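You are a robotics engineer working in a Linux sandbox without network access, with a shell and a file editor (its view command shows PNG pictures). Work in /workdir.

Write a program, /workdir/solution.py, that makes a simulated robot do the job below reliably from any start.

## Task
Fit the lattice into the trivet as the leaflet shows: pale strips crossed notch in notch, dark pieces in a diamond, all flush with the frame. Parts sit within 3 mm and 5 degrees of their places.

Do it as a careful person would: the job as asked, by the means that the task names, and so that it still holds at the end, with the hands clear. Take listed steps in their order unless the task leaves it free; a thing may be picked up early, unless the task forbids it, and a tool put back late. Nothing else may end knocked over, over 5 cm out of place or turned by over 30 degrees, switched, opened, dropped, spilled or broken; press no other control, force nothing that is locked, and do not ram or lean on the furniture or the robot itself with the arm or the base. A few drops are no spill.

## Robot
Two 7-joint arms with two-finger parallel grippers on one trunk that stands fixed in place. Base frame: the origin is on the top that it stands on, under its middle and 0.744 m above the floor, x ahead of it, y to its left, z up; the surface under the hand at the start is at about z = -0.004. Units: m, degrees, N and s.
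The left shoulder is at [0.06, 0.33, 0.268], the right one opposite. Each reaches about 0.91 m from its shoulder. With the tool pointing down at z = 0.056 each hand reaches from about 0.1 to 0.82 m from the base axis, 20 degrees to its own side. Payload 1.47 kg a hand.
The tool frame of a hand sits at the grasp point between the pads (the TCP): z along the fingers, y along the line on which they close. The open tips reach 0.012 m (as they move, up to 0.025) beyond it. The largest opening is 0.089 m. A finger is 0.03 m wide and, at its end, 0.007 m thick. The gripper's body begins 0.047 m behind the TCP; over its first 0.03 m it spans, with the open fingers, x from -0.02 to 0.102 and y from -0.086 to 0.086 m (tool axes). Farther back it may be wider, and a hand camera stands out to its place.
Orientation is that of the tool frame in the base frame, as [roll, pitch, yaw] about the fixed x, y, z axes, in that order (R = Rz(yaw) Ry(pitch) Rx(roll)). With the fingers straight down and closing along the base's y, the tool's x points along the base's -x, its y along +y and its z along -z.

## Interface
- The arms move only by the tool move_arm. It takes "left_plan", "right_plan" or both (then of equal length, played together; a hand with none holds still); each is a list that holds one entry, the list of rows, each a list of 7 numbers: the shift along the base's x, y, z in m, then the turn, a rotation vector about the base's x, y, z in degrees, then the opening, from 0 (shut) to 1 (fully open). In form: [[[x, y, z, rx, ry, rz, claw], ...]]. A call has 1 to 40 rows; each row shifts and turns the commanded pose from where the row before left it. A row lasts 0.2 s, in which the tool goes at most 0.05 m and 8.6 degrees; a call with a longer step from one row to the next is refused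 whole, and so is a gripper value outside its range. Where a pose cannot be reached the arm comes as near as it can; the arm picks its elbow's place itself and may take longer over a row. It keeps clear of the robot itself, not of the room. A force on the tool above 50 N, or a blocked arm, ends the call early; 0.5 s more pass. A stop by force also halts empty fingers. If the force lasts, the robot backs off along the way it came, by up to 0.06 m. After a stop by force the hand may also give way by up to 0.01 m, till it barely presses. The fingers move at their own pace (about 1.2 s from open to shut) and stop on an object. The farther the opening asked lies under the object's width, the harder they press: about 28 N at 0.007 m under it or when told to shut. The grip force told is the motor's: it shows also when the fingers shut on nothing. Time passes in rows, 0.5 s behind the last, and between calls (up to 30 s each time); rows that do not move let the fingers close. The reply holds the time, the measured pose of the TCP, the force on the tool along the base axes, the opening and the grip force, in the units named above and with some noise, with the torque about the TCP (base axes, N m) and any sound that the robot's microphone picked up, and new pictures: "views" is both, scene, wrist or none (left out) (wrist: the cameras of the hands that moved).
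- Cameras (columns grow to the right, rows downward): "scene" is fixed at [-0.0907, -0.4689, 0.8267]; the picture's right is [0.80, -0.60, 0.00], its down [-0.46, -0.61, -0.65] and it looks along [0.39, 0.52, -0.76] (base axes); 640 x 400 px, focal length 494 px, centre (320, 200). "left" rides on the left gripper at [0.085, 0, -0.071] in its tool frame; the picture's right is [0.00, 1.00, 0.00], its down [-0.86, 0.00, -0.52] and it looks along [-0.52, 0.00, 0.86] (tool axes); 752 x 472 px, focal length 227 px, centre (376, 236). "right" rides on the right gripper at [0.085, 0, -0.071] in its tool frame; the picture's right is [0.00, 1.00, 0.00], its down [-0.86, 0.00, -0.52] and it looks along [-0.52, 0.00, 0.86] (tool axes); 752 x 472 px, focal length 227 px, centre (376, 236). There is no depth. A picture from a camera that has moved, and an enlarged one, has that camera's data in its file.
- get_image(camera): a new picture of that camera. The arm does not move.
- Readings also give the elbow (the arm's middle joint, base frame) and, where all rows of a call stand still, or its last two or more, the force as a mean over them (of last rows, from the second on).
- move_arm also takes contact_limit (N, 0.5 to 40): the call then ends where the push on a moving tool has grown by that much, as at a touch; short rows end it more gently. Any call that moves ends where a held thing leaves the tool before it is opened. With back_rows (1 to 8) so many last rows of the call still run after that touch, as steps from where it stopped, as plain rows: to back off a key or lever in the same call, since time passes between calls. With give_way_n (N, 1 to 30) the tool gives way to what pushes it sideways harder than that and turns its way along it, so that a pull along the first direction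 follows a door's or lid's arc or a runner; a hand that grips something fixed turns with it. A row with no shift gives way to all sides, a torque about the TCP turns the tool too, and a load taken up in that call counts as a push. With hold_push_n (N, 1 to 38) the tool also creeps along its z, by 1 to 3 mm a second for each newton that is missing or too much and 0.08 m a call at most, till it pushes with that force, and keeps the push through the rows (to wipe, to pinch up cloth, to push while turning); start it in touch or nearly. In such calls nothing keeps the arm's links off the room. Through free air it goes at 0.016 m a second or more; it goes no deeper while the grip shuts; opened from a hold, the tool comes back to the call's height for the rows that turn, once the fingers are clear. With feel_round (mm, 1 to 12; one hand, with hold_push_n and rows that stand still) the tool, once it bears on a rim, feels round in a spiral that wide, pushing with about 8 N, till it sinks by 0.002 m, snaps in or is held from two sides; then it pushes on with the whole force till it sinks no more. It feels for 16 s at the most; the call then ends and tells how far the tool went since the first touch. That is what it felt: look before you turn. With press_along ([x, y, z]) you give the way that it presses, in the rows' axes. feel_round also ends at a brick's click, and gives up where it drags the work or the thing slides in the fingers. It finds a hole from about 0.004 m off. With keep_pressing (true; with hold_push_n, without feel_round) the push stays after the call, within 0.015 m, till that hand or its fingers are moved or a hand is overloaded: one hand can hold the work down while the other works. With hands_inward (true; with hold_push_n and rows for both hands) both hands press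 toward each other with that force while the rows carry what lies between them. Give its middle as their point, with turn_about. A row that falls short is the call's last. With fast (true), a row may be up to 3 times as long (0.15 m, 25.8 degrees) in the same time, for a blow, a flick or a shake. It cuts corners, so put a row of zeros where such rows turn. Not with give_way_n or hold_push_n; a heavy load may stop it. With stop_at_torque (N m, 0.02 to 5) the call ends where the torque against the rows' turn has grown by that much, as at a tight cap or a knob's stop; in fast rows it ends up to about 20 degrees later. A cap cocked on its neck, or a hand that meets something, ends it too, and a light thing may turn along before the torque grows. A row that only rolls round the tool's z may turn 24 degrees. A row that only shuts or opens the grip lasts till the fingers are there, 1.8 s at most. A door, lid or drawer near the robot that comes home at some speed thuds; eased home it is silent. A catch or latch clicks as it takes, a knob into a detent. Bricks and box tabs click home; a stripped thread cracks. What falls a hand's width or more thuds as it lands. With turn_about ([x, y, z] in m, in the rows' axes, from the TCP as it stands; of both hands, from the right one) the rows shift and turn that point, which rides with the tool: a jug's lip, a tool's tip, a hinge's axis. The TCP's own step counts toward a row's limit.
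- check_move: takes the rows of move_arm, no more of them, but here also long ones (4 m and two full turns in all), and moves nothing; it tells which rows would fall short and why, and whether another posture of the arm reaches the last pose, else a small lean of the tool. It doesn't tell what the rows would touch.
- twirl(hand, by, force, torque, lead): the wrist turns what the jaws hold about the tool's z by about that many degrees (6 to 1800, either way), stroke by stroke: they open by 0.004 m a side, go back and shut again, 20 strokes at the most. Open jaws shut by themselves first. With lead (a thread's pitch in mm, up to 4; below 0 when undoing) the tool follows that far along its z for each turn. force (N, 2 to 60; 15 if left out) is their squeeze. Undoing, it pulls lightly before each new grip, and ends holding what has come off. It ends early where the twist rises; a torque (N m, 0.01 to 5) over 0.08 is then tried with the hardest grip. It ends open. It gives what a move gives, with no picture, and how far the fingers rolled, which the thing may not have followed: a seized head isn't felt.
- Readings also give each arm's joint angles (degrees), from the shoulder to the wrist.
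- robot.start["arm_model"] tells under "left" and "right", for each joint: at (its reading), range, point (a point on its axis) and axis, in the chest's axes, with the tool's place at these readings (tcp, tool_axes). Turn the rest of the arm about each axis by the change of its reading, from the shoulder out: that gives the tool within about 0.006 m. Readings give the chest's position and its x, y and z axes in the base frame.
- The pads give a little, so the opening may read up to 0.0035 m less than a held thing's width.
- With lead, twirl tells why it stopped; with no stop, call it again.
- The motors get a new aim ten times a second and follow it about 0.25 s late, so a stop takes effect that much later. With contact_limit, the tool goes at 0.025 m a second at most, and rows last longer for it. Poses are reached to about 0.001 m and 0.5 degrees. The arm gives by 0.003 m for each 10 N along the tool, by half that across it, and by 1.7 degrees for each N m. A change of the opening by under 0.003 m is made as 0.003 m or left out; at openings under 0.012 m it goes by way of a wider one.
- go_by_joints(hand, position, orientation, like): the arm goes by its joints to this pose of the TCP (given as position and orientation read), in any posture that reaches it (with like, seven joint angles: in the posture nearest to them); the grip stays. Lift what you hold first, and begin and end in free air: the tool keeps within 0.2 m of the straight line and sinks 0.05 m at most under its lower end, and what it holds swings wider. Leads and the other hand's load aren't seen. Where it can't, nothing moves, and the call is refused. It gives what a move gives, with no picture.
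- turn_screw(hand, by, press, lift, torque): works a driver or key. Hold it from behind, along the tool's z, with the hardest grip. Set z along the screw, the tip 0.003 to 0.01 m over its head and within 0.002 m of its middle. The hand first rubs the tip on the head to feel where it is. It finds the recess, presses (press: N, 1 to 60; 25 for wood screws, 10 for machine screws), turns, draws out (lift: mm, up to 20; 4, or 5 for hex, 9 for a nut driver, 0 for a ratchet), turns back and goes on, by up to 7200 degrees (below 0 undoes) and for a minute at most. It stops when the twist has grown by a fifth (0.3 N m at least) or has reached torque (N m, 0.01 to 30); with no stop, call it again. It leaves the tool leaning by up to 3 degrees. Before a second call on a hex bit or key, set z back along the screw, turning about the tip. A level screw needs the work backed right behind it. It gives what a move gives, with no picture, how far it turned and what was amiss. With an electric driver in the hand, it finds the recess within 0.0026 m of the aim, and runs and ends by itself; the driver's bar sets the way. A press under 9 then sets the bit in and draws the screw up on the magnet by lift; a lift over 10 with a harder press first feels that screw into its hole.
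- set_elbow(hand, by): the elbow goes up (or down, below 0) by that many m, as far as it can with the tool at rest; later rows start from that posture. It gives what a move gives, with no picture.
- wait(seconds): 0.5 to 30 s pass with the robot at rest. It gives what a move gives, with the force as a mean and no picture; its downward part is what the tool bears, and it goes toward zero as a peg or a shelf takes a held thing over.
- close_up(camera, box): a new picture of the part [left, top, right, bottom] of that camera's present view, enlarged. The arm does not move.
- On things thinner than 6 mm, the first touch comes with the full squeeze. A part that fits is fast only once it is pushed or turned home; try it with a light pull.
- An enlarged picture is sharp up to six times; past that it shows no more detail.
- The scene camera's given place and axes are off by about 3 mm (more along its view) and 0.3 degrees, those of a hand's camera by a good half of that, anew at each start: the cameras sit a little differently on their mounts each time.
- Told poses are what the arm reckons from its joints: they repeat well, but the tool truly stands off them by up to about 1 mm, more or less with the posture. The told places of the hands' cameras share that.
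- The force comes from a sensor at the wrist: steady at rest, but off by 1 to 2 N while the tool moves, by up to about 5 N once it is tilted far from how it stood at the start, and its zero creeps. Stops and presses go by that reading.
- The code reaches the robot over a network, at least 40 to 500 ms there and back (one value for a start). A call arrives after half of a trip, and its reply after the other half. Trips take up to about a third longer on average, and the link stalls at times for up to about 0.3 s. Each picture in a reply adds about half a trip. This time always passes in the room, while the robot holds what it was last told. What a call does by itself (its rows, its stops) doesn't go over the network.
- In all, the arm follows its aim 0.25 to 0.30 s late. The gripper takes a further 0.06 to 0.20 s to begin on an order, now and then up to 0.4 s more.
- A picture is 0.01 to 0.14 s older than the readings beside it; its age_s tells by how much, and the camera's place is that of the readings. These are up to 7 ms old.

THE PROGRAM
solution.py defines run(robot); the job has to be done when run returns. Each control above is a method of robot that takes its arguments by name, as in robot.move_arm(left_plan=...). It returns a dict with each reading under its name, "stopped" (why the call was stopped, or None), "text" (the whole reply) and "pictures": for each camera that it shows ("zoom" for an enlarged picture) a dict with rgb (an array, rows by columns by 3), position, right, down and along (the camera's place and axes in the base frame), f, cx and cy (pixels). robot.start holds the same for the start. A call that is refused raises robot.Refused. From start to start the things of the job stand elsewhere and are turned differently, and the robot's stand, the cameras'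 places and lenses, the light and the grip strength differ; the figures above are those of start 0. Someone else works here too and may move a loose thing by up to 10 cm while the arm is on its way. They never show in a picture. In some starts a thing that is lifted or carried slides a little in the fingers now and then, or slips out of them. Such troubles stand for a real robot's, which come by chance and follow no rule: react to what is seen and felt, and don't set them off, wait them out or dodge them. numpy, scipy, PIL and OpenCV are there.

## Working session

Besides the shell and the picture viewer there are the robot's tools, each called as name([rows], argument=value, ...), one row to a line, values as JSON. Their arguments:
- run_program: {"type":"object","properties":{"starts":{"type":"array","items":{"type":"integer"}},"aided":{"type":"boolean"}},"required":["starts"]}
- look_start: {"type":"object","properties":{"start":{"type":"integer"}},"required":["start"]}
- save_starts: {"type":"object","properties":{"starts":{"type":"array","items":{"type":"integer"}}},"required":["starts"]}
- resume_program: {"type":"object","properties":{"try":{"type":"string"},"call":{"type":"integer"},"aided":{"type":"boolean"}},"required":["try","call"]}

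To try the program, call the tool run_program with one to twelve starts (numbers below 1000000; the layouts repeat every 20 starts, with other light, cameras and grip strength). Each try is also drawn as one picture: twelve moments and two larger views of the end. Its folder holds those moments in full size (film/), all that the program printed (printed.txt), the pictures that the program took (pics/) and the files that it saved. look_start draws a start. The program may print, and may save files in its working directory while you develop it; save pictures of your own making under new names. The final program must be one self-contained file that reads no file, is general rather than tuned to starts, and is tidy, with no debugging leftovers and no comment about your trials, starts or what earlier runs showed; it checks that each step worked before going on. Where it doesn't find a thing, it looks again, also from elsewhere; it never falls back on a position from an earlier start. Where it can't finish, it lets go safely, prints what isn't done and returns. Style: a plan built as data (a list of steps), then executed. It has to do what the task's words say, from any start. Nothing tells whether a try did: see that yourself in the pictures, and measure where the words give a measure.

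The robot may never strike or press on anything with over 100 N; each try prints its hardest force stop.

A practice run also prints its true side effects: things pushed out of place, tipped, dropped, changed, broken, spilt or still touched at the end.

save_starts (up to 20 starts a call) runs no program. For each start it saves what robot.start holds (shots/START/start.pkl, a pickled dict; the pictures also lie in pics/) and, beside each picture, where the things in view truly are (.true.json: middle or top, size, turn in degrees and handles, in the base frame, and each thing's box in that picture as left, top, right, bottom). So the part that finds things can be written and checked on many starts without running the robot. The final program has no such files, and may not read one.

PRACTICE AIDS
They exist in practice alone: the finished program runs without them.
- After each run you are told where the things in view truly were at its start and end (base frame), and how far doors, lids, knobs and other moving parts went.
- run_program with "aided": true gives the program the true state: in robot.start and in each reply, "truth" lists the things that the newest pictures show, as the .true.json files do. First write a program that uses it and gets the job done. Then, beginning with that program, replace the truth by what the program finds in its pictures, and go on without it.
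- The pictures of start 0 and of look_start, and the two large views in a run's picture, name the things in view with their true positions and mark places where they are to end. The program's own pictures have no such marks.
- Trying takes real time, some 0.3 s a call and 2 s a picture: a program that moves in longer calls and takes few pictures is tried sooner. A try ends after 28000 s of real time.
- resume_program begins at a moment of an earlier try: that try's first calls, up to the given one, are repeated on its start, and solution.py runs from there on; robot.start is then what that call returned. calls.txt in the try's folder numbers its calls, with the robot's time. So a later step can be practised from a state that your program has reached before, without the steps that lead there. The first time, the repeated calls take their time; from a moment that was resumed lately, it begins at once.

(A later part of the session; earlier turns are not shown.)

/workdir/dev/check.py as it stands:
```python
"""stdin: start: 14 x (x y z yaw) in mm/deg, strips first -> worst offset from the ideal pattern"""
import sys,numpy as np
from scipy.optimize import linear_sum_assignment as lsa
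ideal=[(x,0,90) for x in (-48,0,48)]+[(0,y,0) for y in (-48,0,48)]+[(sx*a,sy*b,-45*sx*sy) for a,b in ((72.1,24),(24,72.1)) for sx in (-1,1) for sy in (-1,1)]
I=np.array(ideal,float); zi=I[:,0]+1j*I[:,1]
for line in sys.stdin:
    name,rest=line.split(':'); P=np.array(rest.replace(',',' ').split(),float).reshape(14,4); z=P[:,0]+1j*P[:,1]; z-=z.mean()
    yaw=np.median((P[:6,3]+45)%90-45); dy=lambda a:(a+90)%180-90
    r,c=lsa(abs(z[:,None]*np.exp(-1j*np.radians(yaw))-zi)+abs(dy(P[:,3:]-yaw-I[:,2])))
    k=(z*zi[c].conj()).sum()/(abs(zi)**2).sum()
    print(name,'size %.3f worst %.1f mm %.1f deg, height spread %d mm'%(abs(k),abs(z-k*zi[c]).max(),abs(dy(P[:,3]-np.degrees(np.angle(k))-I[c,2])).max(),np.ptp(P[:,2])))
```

View /workdir/runs/037_start64/film.png

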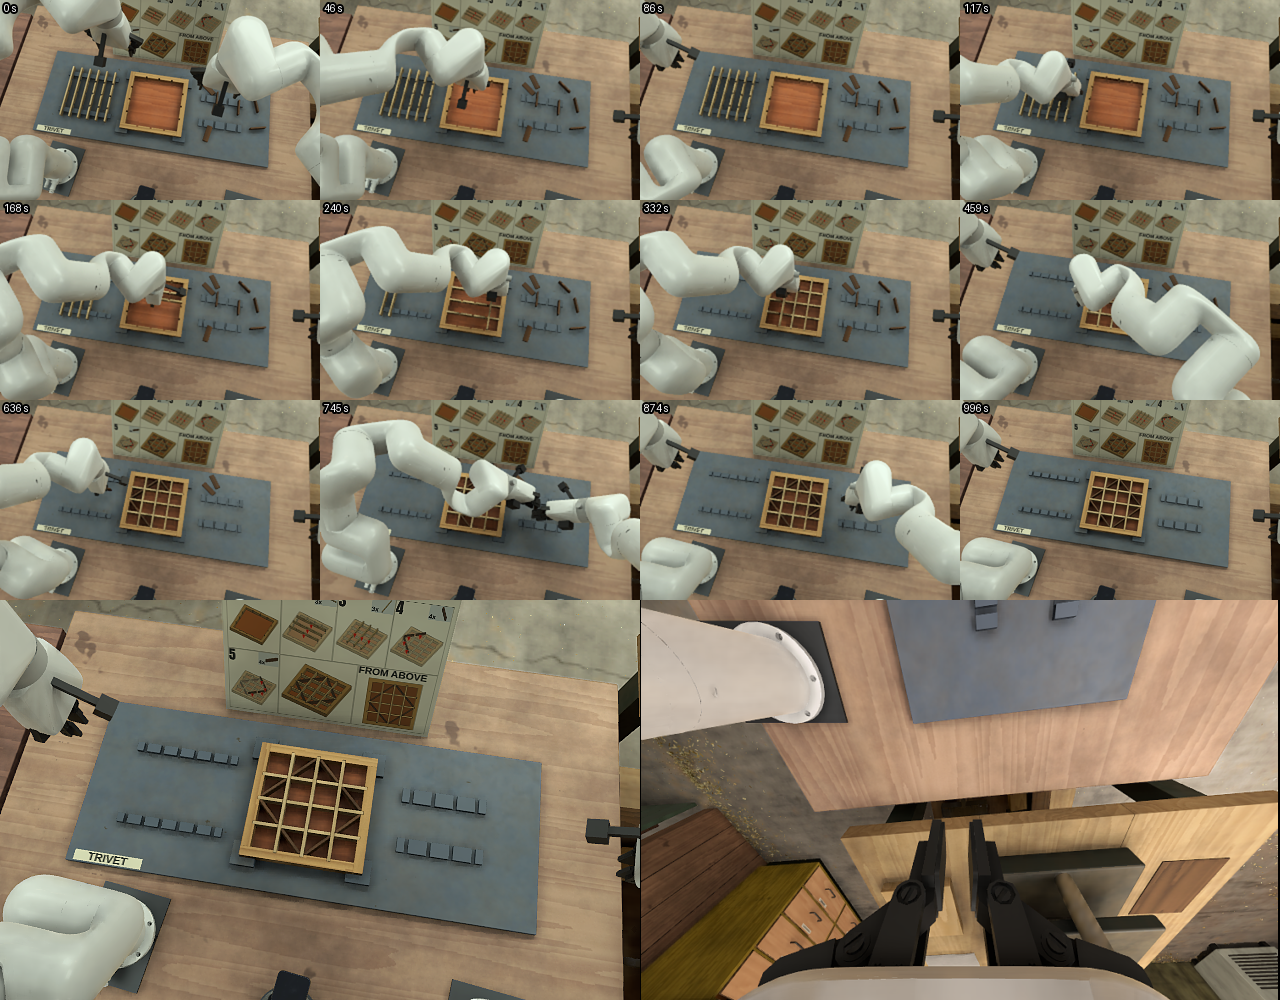

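run_program(starts=[70,71,72,73,74,75,76,77,78,79])

```text
start 70: the program ran to its end; ended at 608 s after 359 calls; force stops 0; side effects: none; picture: runs/038_start70/film.png
truly, at the start (base frame, m): notched strip middle [0.299, 0.205, 0.012], turned 7.0 degrees; notched strip middle [0.288, 0.299, 0.012], turned 7.0 degrees; notched strip middle [0.296, 0.237, 0.012], turned 7.0 degrees; notched strip middle [0.285, 0.33, 0.012], turned 7.0 degrees; notched strip middle [0.292, 0.268, 0.012], turned 7.0 degrees; notched strip middle [0.281, 0.362, 0.012], turned 7.0 degrees; pointed piece middle [0.349, -0.125, 0.01], turned -105.0 degrees; pointed piece middle [0.257, -0.12, 0.01], turned 99.0 degrees; pointed piece middle [0.345, -0.244, 0.011], turned 13.0 degrees; pointed piece middle [0.388, -0.314, 0.01], turned -137.0 degrees; pointed piece middle [0.448, 0.081, 0.01], turned -62.0 degrees; pointed piece middle [0.458, -0.1, 0.01], turned -104.0 degrees; pointed piece middle [0.486, -0.18, 0.01], turned -163.0 degrees; pointed piece middle [0.492, -0.267, 0.01], turned 164.0 degrees; lattice trivet leaflet middle [0.591, 0.073, 0.123], turned -82.0 degrees; lattice frame middle [0.318, 0.044, 0.013], turned -83.0 degrees
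truly, at the end (base frame, m): notched strip middle [0.364, 0.05, 0.015], turned -83.0 degrees; notched strip middle [0.324, -0.001, 0.015], turned 7.0 degrees; notched strip middle [0.318, 0.045, 0.015], turned -83.0 degrees; notched strip middle [0.318, 0.045, 0.015], turned 7.0 degrees; notched strip middle [0.273, 0.039, 0.015], turned -83.0 degrees; notched strip middle [0.313, 0.091, 0.015], turned 7.0 degrees; pointed piece middle [0.385, 0.076, 0.015], turned 142.0 degrees; pointed piece middle [0.334, 0.116, 0.015], turned 141.0 degrees; pointed piece middle [0.246, 0.06, 0.015], turned 52.0 degrees; pointed piece middle [0.349, -0.022, 0.015], turned -129.0 degrees; pointed piece middle [0.303, -0.027, 0.015], turned -38.0 degrees; pointed piece middle [0.287, 0.111, 0.015], turned -128.0 degrees; pointed piece middle [0.252, 0.014, 0.015], turned -38.0 degrees; pointed piece middle [0.39, 0.03, 0.015], turned -129.0 degrees

start 71: the program ran to its end; ended at 637 s after 356 calls; force stops 0; side effects: none; picture: runs/038_start71/film.png
truly, at the start (base frame, m): notched strip middle [0.343, 0.191, 0.02], turned 4.0 degrees; notched strip middle [0.336, 0.286, 0.02], turned 4.0 degrees; notched strip middle [0.341, 0.223, 0.02], turned 4.0 degrees; notched strip middle [0.334, 0.318, 0.02], turned 4.0 degrees; notched strip middle [0.338, 0.255, 0.02], turned 4.0 degrees; notched strip middle [0.332, 0.35, 0.02], turned 4.0 degrees; pointed piece middle [0.325, -0.152, 0.02], turned 4.0 degrees; pointed piece middle [0.489, -0.109, 0.018], turned 50.0 degrees; pointed piece middle [0.485, -0.213, 0.018], turned -110.0 degrees; pointed piece middle [0.452, -0.334, 0.018], turned -4.0 degrees; pointed piece middle [0.419,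 -0.145, 0.02], turned 4.0 degrees; pointed piece middle [0.422, -0.184, 0.02], turned 4.0 degrees; pointed piece middle [0.362, -0.318, 0.018], turned -88.0 degrees; pointed piece middle [0.436, -0.3, 0.018], turned 175.0 degrees; lattice frame middle [0.355, 0.028, 0.021], turned -86.0 degrees; blue jig board middle [0.355, 0.028, 0.009], turned -86.0 degrees
truly, at the end (base frame, m): notched strip middle [0.401, 0.031, 0.023], turned -86.0 degrees; notched strip middle [0.358, -0.019, 0.023], turned 4.0 degrees; notched strip middle [0.355, 0.028, 0.023], turned -86.0 degrees; notched strip middle [0.355, 0.028, 0.023], turned 4.0 degrees; notched strip middle [0.308, 0.025, 0.023], turned -86.0 degrees; notched strip middle [0.351, 0.075, 0.023], turned 4.0 degrees; pointed piece middle [0.373, 0.1, 0.023], turned 139.0 degrees; pointed piece middle [0.287, -0.001, 0.023], turned 139.0 degrees; pointed piece middle [0.283, 0.046, 0.023], turned -131.0 degrees; pointed piece middle [0.383, -0.04, 0.023], turned 49.0 degrees; pointed piece middle [0.423, 0.057, 0.023], turned -41.0 degrees; pointed piece middle [0.327, 0.096, 0.023], turned 49.0 degrees; pointed piece middle [0.337, -0.044, 0.023], turned 140.0 degrees; pointed piece middle [0.426, 0.01, 0.023], turned -131.0 degrees

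start 72: the program ran to its end; ended at 701 s after 437 calls; force stops 0; side effects: none; picture: runs/038_start72/film.png
truly, at the start (base frame, m): notched strip middle [0.389, 0.135, 0.018], turned -6.0 degrees; notched strip middle [0.399, 0.234, 0.018], turned -6.0 degrees; notched strip middle [0.392, 0.168, 0.018], turned -6.0 degrees; notched strip middle [0.402, 0.267, 0.018], turned -6.0 degrees; notched strip middle [0.396, 0.201, 0.018], turned -6.0 degrees; notched strip middle [0.405, 0.3, 0.018], turned -6.0 degrees; pointed piece middle [0.31, -0.215, 0.018], turned -6.0 degrees; pointed piece middle [0.488, -0.215, 0.016], turned 125.0 degrees; pointed piece middle [0.306, -0.375, 0.01], turned 47.0 degrees; pointed piece middle [0.376, -0.368, 0.016], turned -6.0 degrees; pointed piece middle [0.407, -0.225, 0.018], turned -6.0 degrees; pointed piece middle [0.29, -0.161, 0.016], turned 173.0 degrees; pointed piece middle [0.476, -0.333, 0.016], turned 46.0 degrees; pointed piece middle [0.442, -0.398, 0.016], turned 170.0 degrees; lattice frame middle [0.372, -0.035, 0.019], turned -96.0 degrees; blue jig board middle [0.372, -0.035, 0.007], turned -96.0 degrees
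truly, at the end (base frame, m): notched strip middle [0.421, -0.04, 0.021], turned -96.0 degrees; notched strip middle [0.367, -0.083, 0.021], turned -6.0 degrees; notched strip middle [0.372, -0.035, 0.021], turned -96.0 degrees; notched strip middle [0.372, -0.035, 0.021], turned -6.0 degrees; notched strip middle [0.323, -0.03, 0.021], turned -96.0 degrees; notched strip middle [0.377, 0.014, 0.021], turned -6.0 degrees; pointed piece middle [0.403, 0.035, 0.021], turned 130.0 degrees; pointed piece middle [0.355, 0.04, 0.021], turned 40.0 degrees; pointed piece middle [0.297, -0.052, 0.021], turned -51.0 degrees; pointed piece middle [0.302, -0.003, 0.021], turned 39.0 degrees; pointed piece middle [0.447, -0.018, 0.021], turned -50.0 degrees; pointed piece middle [0.34, -0.105, 0.021], turned 130.0 degrees; pointed piece middle [0.39, -0.11, 0.021], turned -140.0 degrees; pointed piece middle [0.443, -0.066, 0.021], turned -141.0 degrees

start 73: the program ran to its end; ended at 632 s after 354 calls; force stops 0; side effects: none; picture: runs/038_start73/film.png
truly, at the start (base frame, m): notched strip middle [0.33, 0.149, 0.021], turned -173.0 degrees; notched strip middle [0.324, 0.279, 0.023], turned 5.0 degrees; notched strip middle [0.33, 0.211, 0.023], turned 5.0 degrees; notched strip middle [0.321, 0.312, 0.023], turned 5.0 degrees; notched strip middle [0.327, 0.245, 0.023], turned 5.0 degrees; notched strip middle [0.318, 0.346, 0.023], turned 5.0 degrees; pointed piece middle [0.472, -0.166, 0.021], turned 70.0 degrees; pointed piece middle [0.445, -0.121, 0.021], turned -1.0 degrees; pointed piece middle [0.322, -0.373, 0.021], turned 93.0 degrees; pointed piece middle [0.382, -0.331, 0.021], turned -42.0 degrees; pointed piece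 middle [0.294, -0.158, 0.021], turned -125.0 degrees; pointed piece middle [0.353, -0.15, 0.021], turned -123.0 degrees; pointed piece middle [0.484, -0.338, 0.021], turned -94.0 degrees; pointed piece middle [0.448, -0.334, 0.021], turned -111.0 degrees; lattice frame middle [0.349, 0.004, 0.024], turned -85.0 degrees; blue jig board middle [0.349, 0.004, 0.011], turned -85.0 degrees
truly, at the end (base frame, m): notched strip middle [0.399, 0.008, 0.026], turned 95.0 degrees; notched strip middle [0.354, -0.046, 0.026], turned 5.0 degrees; notched strip middle [0.349, 0.004, 0.026], turned -85.0 degrees; notched strip middle [0.349, 0.004, 0.026], turned 5.0 degrees; notched strip middle [0.3, -0.001, 0.026], turned -85.0 degrees; notched strip middle [0.345, 0.053, 0.026], turned 5.0 degrees; pointed piece middle [0.318, 0.076, 0.026], turned 50.0 degrees; pointed piece middle [0.277, -0.028, 0.026], turned 140.0 degrees; pointed piece middle [0.381, -0.068, 0.026], turned -130.0 degrees; pointed piece middle [0.273, 0.022, 0.026], turned 50.0 degrees; pointed piece middle [0.367, 0.081, 0.026], turned -39.0 degrees; pointed piece middle [0.421, 0.036, 0.026], turned 140.0 degrees; pointed piece middle [0.331, -0.072, 0.026], turned 140.0 degrees; pointed piece middle [0.426, -0.014, 0.026], turned -129.0 degrees

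start 74: the program ran to its end; ended at 971 s after 491 calls; force stops 0; side effects: none; picture: runs/038_start74/film.png
truly, at the start (base frame, m): notched strip middle [0.345, 0.247, 0.021], turned 0.0 degrees; notched strip middle [0.344, 0.349, 0.021], turned 0.0 degrees; notched strip middle [0.345, 0.281, 0.021], turned 0.0 degrees; notched strip middle [0.344, 0.383, 0.021], turned 0.0 degrees; notched strip middle [0.345, 0.315, 0.021], turned 0.0 degrees; notched strip middle [0.344, 0.417, 0.021], turned 0.0 degrees; pointed piece middle [0.346, -0.065, 0.019], turned 27.0 degrees; pointed piece middle [0.451, -0.081, 0.019], turned 18.0 degrees; pointed piece middle [0.341, -0.276, 0.019], turned -130.0 degrees; pointed piece middle [0.304, -0.244, 0.021], turned 0.0 degrees; pointed piece middle [0.403, -0.118, 0.021], turned 0.0 degrees; pointed piece middle [0.403, -0.16, 0.021], turned 0.0 degrees; pointed piece middle [0.438, -0.312, 0.019], turned 54.0 degrees; pointed piece middle [0.29, -0.281, 0.019], turned -60.0 degrees; lattice frame middle [0.346, 0.072, 0.021], turned -90.0 degrees; blue jig board middle [0.346, 0.072, 0.009], turned -90.0 degrees
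truly, at the end (base frame, m): notched strip middle [0.397, 0.073, 0.024], turned -89.0 degrees; notched strip middle [0.347, 0.022, 0.024], turned 0.0 degrees; notched strip middle [0.347, 0.072, 0.024], turned -89.0 degrees; notched strip middle [0.347, 0.072, 0.024], turned 0.0 degrees; notched strip middle [0.297, 0.072, 0.024], turned -90.0 degrees; notched strip middle [0.347, 0.122, 0.024], turned 0.0 degrees; pointed piece middle [0.322, -0.003, 0.024], turned 136.0 degrees; pointed piece middle [0.421, 0.098, 0.024], turned 135.0 degrees; pointed piece middle [0.272, 0.047, 0.024], turned 135.0 degrees; pointed piece middle [0.272, 0.097, 0.024], turned 46.0 degrees; pointed piece middle [0.371, 0.147, 0.024], turned 136.0 degrees; pointed piece middle [0.321, 0.147, 0.024], turned 46.0 degrees; pointed piece middle [0.372, -0.002, 0.024], turned 45.0 degrees; pointed piece middle [0.422, 0.048, 0.024], turned 46.0 degrees; lattice frame middle [0.347, 0.072, 0.021], turned -90.0 degrees; veneer press platen middle [0.428, -0.838, 0.189], slid to 0.0 (shut 0.0, open 0.05)
truly, parts that move: veneer press platen slides from 0 (shut) to 50 (open) mm: 0 at the start, 0 to 0 on the way, 0 at the end

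start 75: the program ran to its end; ended at 603 s after 369 calls; force stops 0; side effects: none; picture: runs/038_start75/film.png
truly, at the start (base frame, m): notched strip middle [0.369, 0.151, 0.019], turned 0.0 degrees; notched strip middle [0.363, 0.281, 0.021], turned 3.0 degrees; notched strip middle [0.366, 0.217, 0.021], turned 3.0 degrees; notched strip middle [0.361, 0.313, 0.021], turned 3.0 degrees; notched strip middle [0.364, 0.249, 0.021], turned 3.0 degrees; notched strip middle [0.359, 0.345, 0.021], turned 3.0 degrees; pointed piece middle [0.483, -0.124, 0.019], turned -169.0 degrees; pointed piece middle [0.344, -0.202, 0.021], turned 3.0 degrees; pointed piece middle [0.345, -0.321, 0.019], turned 17.0 degrees; pointed piece middle [0.348, -0.281, 0.021], turned 3.0 degrees; pointed piece middle [0.402, -0.156, 0.019], turned -69.0 degrees; pointed piece middle [0.52, -0.191, 0.019], turned 158.0 degrees; pointed piece middle [0.406, -0.264, 0.019], turned 109.0 degrees; pointed piece middle [0.523, -0.272, 0.019], turned -145.0 degrees; lattice frame middle [0.376, 0.02, 0.022], turned -87.0 degrees; blue jig board middle [0.376, 0.02, 0.01], turned -87.0 degrees
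truly, at the end (base frame, m): notched strip middle [0.329, 0.017, 0.024], turned -87.0 degrees; notched strip middle [0.379, -0.028, 0.024], turned 3.0 degrees; notched strip middle [0.424, 0.021, 0.024], turned -87.0 degrees; notched strip middle [0.376, 0.019, 0.024], turned 3.0 degrees; notched strip middle [0.376, 0.019, 0.024], turned -87.0 degrees; notched strip middle [0.374, 0.066, 0.024], turned 3.0 degrees; pointed piece middle [0.446, 0.046, 0.024], turned 137.0 degrees; pointed piece middle [0.396, 0.091, 0.024], turned 138.0 degrees; pointed piece middle [0.404, -0.05, 0.024], turned 48.0 degrees; pointed piece middle [0.304, 0.039, 0.024], turned 48.0 degrees; pointed piece middle [0.349, 0.089, 0.024], turned -132.0 degrees; pointed piece middle [0.307, -0.008, 0.024], turned 138.0 degrees; pointed piece middle [0.356, -0.053, 0.024], turned 138.0 degrees; pointed piece middle [0.448, -0.001, 0.024], turned -132.0 degrees

start 76: the program ran to its end; ended at 781 s after 490 calls; force stops 0; side effects: none; picture: runs/038_start76/film.png
truly, at the start (base frame, m): notched strip middle [0.346, 0.182, 0.022], turned 6.0 degrees; notched strip middle [0.336, 0.281, 0.022], turned 6.0 degrees; notched strip middle [0.342, 0.215, 0.022], turned 6.0 degrees; notched strip middle [0.332, 0.314, 0.022], turned 6.0 degrees; notched strip middle [0.339, 0.248, 0.022], turned 6.0 degrees; notched strip middle [0.329, 0.347, 0.022], turned 6.0 degrees; pointed piece middle [0.371, -0.125, 0.021], turned 179.0 degrees; pointed piece middle [0.275, -0.194, 0.014], turned 141.0 degrees; pointed piece middle [0.498, -0.22, 0.021], turned 176.0 degrees; pointed piece middle [0.543, -0.283, 0.021], turned 69.0 degrees; pointed piece middle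 [0.508, -0.108, 0.021], turned -153.0 degrees; pointed piece middle [0.479, -0.184, 0.021], turned 31.0 degrees; pointed piece middle [0.417, -0.368, 0.021], turned 72.0 degrees; pointed piece middle [0.391, -0.302, 0.021], turned -76.0 degrees; lattice frame middle [0.363, 0.012, 0.023], turned -84.0 degrees; blue jig board middle [0.363, 0.012, 0.011], turned -84.0 degrees
truly, at the end (base frame, m): notched strip middle [0.412, 0.017, 0.025], turned -84.0 degrees; notched strip middle [0.369, -0.037, 0.025], turned 6.0 degrees; notched strip middle [0.364, 0.012, 0.025], turned -84.0 degrees; notched strip middle [0.364, 0.012, 0.025], turned 6.0 degrees; notched strip middle [0.315, 0.007, 0.025], turned -84.0 degrees; notched strip middle [0.359, 0.06, 0.025], turned 6.0 degrees; pointed piece middle [0.381, 0.087, 0.025], turned -39.0 degrees; pointed piece middle [0.293, -0.02, 0.025], turned 141.0 degrees; pointed piece middle [0.288, 0.029, 0.025], turned -130.0 degrees; pointed piece middle [0.439, -0.005, 0.025], turned -129.0 degrees; pointed piece middle [0.347, -0.064, 0.025], turned 141.0 degrees; pointed piece middle [0.434, 0.043, 0.025], turned -39.0 degrees; pointed piece middle [0.395, -0.059, 0.025], turned 51.0 degrees; pointed piece middle [0.332, 0.082, 0.025], turned 51.0 degrees

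start 77: the program ran to its end; ended at 583 s after 355 calls; force stops 0; side effects: none; picture: runs/038_start77/film.png
truly, at the start (base frame, m): notched strip middle [0.319, 0.177, 0.015], turned 1.0 degrees; notched strip middle [0.317, 0.273, 0.015], turned 1.0 degrees; notched strip middle [0.318, 0.209, 0.015], turned 1.0 degrees; notched strip middle [0.317, 0.305, 0.015], turned 1.0 degrees; notched strip middle [0.318, 0.241, 0.015], turned 1.0 degrees; notched strip middle [0.316, 0.337, 0.015], turned 1.0 degrees; pointed piece middle [0.455, 0.019, 0.014], turned -90.0 degrees; pointed piece middle [0.283, -0.208, 0.015], turned 1.0 degrees; pointed piece middle [0.292, -0.323, 0.014], turned -145.0 degrees; pointed piece middle [0.439, -0.214, 0.014], turned -114.0 degrees; pointed piece middle [0.426, -0.145, 0.014], turned 122.0 degrees; pointed piece middle [0.377, -0.207, 0.015], turned 1.0 degrees; pointed piece middle [0.365, -0.314, 0.014], turned -15.0 degrees; pointed piece middle [0.467, -0.301, 0.014], turned -41.0 degrees; lattice frame middle [0.322, 0.011, 0.016], turned -89.0 degrees; lattice trivet leaflet middle [0.601, 0.079, 0.125], turned -90.0 degrees
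truly, at the end (base frame, m): notched strip middle [0.37, 0.012, 0.018], turned -89.0 degrees; notched strip middle [0.323, -0.036, 0.018], turned 1.0 degrees; notched strip middle [0.322, 0.011, 0.018], turned -89.0 degrees; notched strip middle [0.322, 0.011, 0.018], turned 1.0 degrees; notched strip middle [0.275, 0.01, 0.018], turned -89.0 degrees; notched strip middle [0.321, 0.058, 0.018], turned 1.0 degrees; pointed piece middle [0.3, -0.06, 0.018], turned -44.0 degrees; pointed piece middle [0.345, 0.082, 0.018], turned 135.0 degrees; pointed piece middle [0.347, -0.059, 0.018], turned -134.0 degrees; pointed piece middle [0.251, 0.033, 0.018], turned -134.0 degrees; pointed piece middle [0.297, 0.081, 0.018], turned -134.0 degrees; pointed piece middle [0.393, 0.036, 0.018], turned 136.0 degrees; pointed piece middle [0.394, -0.011, 0.018], turned 47.0 degrees; pointed piece middle [0.252, -0.013, 0.018], turned 136.0 degrees

start 78: the program ran to its end; ended at 559 s after 354 calls; force stops 0; side effects: none; picture: runs/038_start78/film.png
truly, at the start (base frame, m): notched strip middle [0.326, 0.19, 0.02], turned 1.0 degrees; notched strip middle [0.324, 0.288, 0.02], turned 1.0 degrees; notched strip middle [0.325, 0.223, 0.02], turned 1.0 degrees; notched strip middle [0.323, 0.321, 0.02], turned 1.0 degrees; notched strip middle [0.324, 0.255, 0.02], turned 1.0 degrees; notched strip middle [0.323, 0.354, 0.02], turned 1.0 degrees; pointed piece middle [0.433, -0.134, 0.018], turned -100.0 degrees; pointed piece middle [0.375, -0.12, 0.018], turned 171.0 degrees; pointed piece middle [0.326, -0.359, 0.018], turned -171.0 degrees; pointed piece middle [0.466, -0.302, 0.018], turned 92.0 degrees; pointed piece middle [0.385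, -0.161, 0.02], turned 1.0 degrees; pointed piece middle [0.386, -0.202, 0.02], turned 1.0 degrees; pointed piece middle [0.299, -0.328, 0.018], turned -11.0 degrees; pointed piece middle [0.41, -0.352, 0.018], turned -122.0 degrees; lattice trivet leaflet middle [0.612, 0.032, 0.13], turned -88.0 degrees; lattice frame middle [0.329, 0.021, 0.021], turned -89.0 degrees
truly, at the end (base frame, m): notched strip middle [0.378, 0.021, 0.023], turned -89.0 degrees; notched strip middle [0.33, -0.028, 0.023], turned 1.0 degrees; notched strip middle [0.33, 0.02, 0.023], turned -89.0 degrees; notched strip middle [0.329, 0.02, 0.023], turned 1.0 degrees; notched strip middle [0.281, 0.02, 0.023], turned -89.0 degrees; notched strip middle [0.328, 0.068, 0.023], turned 1.0 degrees; pointed piece middle [0.304, 0.092, 0.023], turned -134.0 degrees; pointed piece middle [0.401, 0.045, 0.023], turned -44.0 degrees; pointed piece middle [0.355, -0.051, 0.023], turned -134.0 degrees; pointed piece middle [0.307, -0.052, 0.023], turned 136.0 degrees; pointed piece middle [0.352, 0.093, 0.023], turned 136.0 degrees; pointed piece middle [0.256, 0.043, 0.023], turned 46.0 degrees; pointed piece middle [0.402, -0.003, 0.023], turned 46.0 degrees; pointed piece middle [0.257, -0.005, 0.023], turned -44.0 degrees

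start 79: the program ran to its end; ended at 587 s after 356 calls; force stops 0; side effects: none; picture: runs/038_start79/film.png
truly, at the start (base frame, m): notched strip middle [0.305, 0.093, 0.013], turned 1.0 degrees; notched strip middle [0.304, 0.189, 0.013], turned 1.0 degrees; notched strip middle [0.304, 0.125, 0.013], turned 1.0 degrees; notched strip middle [0.303, 0.221, 0.013], turned 1.0 degrees; notched strip middle [0.304, 0.157, 0.013], turned 1.0 degrees; notched strip middle [0.303, 0.253, 0.013], turned 1.0 degrees; pointed piece middle [0.341, -0.239, 0.011], turned 93.0 degrees; pointed piece middle [0.285, -0.261, 0.011], turned 90.0 degrees; pointed piece middle [0.431, -0.406, 0.011], turned 121.0 degrees; pointed piece middle [0.304, -0.429, 0.011], turned 46.0 degrees; pointed piece middle [0.443, -0.241, 0.011], turned -171.0 degrees; pointed piece middle [0.394, -0.24, 0.011], turned 90.0 degrees; pointed piece middle [0.43, -0.325, 0.011], turned -45.0 degrees; pointed piece middle [0.37, -0.43, 0.011], turned 106.0 degrees; lattice trivet leaflet middle [0.595, -0.069, 0.123], turned -89.0 degrees; lattice frame middle [0.307, -0.072, 0.013], turned -89.0 degrees
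truly, at the end (base frame, m): notched strip middle [0.354, -0.072, 0.016], turned -89.0 degrees; notched strip middle [0.308, -0.12, 0.016], turned 1.0 degrees; notched strip middle [0.307, -0.072, 0.016], turned -89.0 degrees; notched strip middle [0.307, -0.072, 0.016], turned 1.0 degrees; notched strip middle [0.26, -0.073, 0.016], turned -89.0 degrees; notched strip middle [0.307, -0.025, 0.016], turned 1.0 degrees; pointed piece middle [0.378, -0.048, 0.016], turned -44.0 degrees; pointed piece middle [0.33, -0.001, 0.016], turned 136.0 degrees; pointed piece middle [0.236, -0.05, 0.016], turned -135.0 degrees; pointed piece middle [0.331, -0.143, 0.016], turned 45.0 degrees; pointed piece middle [0.237, -0.097, 0.016], turned -44.0 degrees; pointed piece middle [0.284, -0.143, 0.016], turned -44.0 degrees; pointed piece middle [0.283, -0.002, 0.016], turned 45.0 degrees; pointed piece middle [0.378, -0.095, 0.016], turned -134.0 degrees; lattice frame middle [0.307, -0.072, 0.013], turned -89.0 degrees; blue jig board middle [0.307, -0.072, 0.002], turned -89.0 degrees
```

```bash
cd /workdir; cat runs/038_*/printed.txt; cut -d' ' -f4- runs/037_start68/calls.txt | sort | uniq -c | sort -rn | head -6; ls runs/037_start68/pics | head -4
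```

```text
    507 move_arm
    173 close_up
      2 go_by_joints
000_left.json
000_left.png
000_right.json
000_right.png
```

```bash
cd /workdir && md5sum solution.py /tmp/final_1.py && wc -l solution.py && ls runs | tail -25 && ls runs/038_start74 && ls runs/038_start74/pics | wc -l && cat dev/check.py
```

```text
72cec33605e97979c56acf3f405545cd  solution.py
72cec33605e97979c56acf3f405545cd  /tmp/final_1.py
1589 solution.py
033_start58
033_start59
034_start54
035_start58
036_start54
037_start60
037_start61
037_start62
037_start63
037_start64
037_start65
037_start66
037_start67
037_start68
037_start69
038_start70
038_start71
038_start72
038_start73
038_start74
038_start75
038_start76
038_start77
038_start78
038_start79
calls.txt
film
film.png
pics
printed.txt
solution.py
226
"""stdin: start: 14 x (x y z yaw) in mm/deg, strips first -> worst offset from the ideal pattern"""
import sys,numpy as np
from scipy.optimize import linear_sum_assignment as lsa
ideal=[(x,0,90) for x in (-48,0,48)]+[(0,y,0) for y in (-48,0,48)]+[(sx*a,sy*b,-45*sx*sy) for a,b in ((72.1,24),(24,72.1)) for sx in (-1,1) for sy in (-1,1)]
I=np.array(ideal,float); zi=I[:,0]+1j*I[:,1]
for line in sys.stdin:
    name,rest=line.split(':'); P=np.array(rest.replace(',',' ').split(),float).reshape(14,4); z=P[:,0]+1j*P[:,1]; z-=z.mean()
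    yaw=np.median((P[:6,3]+45)%90-45); dy=lambda a:(a+90)%180-90
    r,c=lsa(abs(z[:,None]*np.exp(-1j*np.radians(yaw))-zi)+abs(dy(P[:,3:]-yaw-I[:,2])))
    k=(z*zi[c].conj()).sum()/(abs(zi)**2).sum()
    print(name,'size %.3f worst %.1f mm %.1f deg, height spread %d mm'%(abs(k),abs(z-k*zi[c]).max(),abs(dy(P[:,3]-np.degrees(np.angle(k))-I[c,2])).max(),np.ptp(P[:,2])))
```

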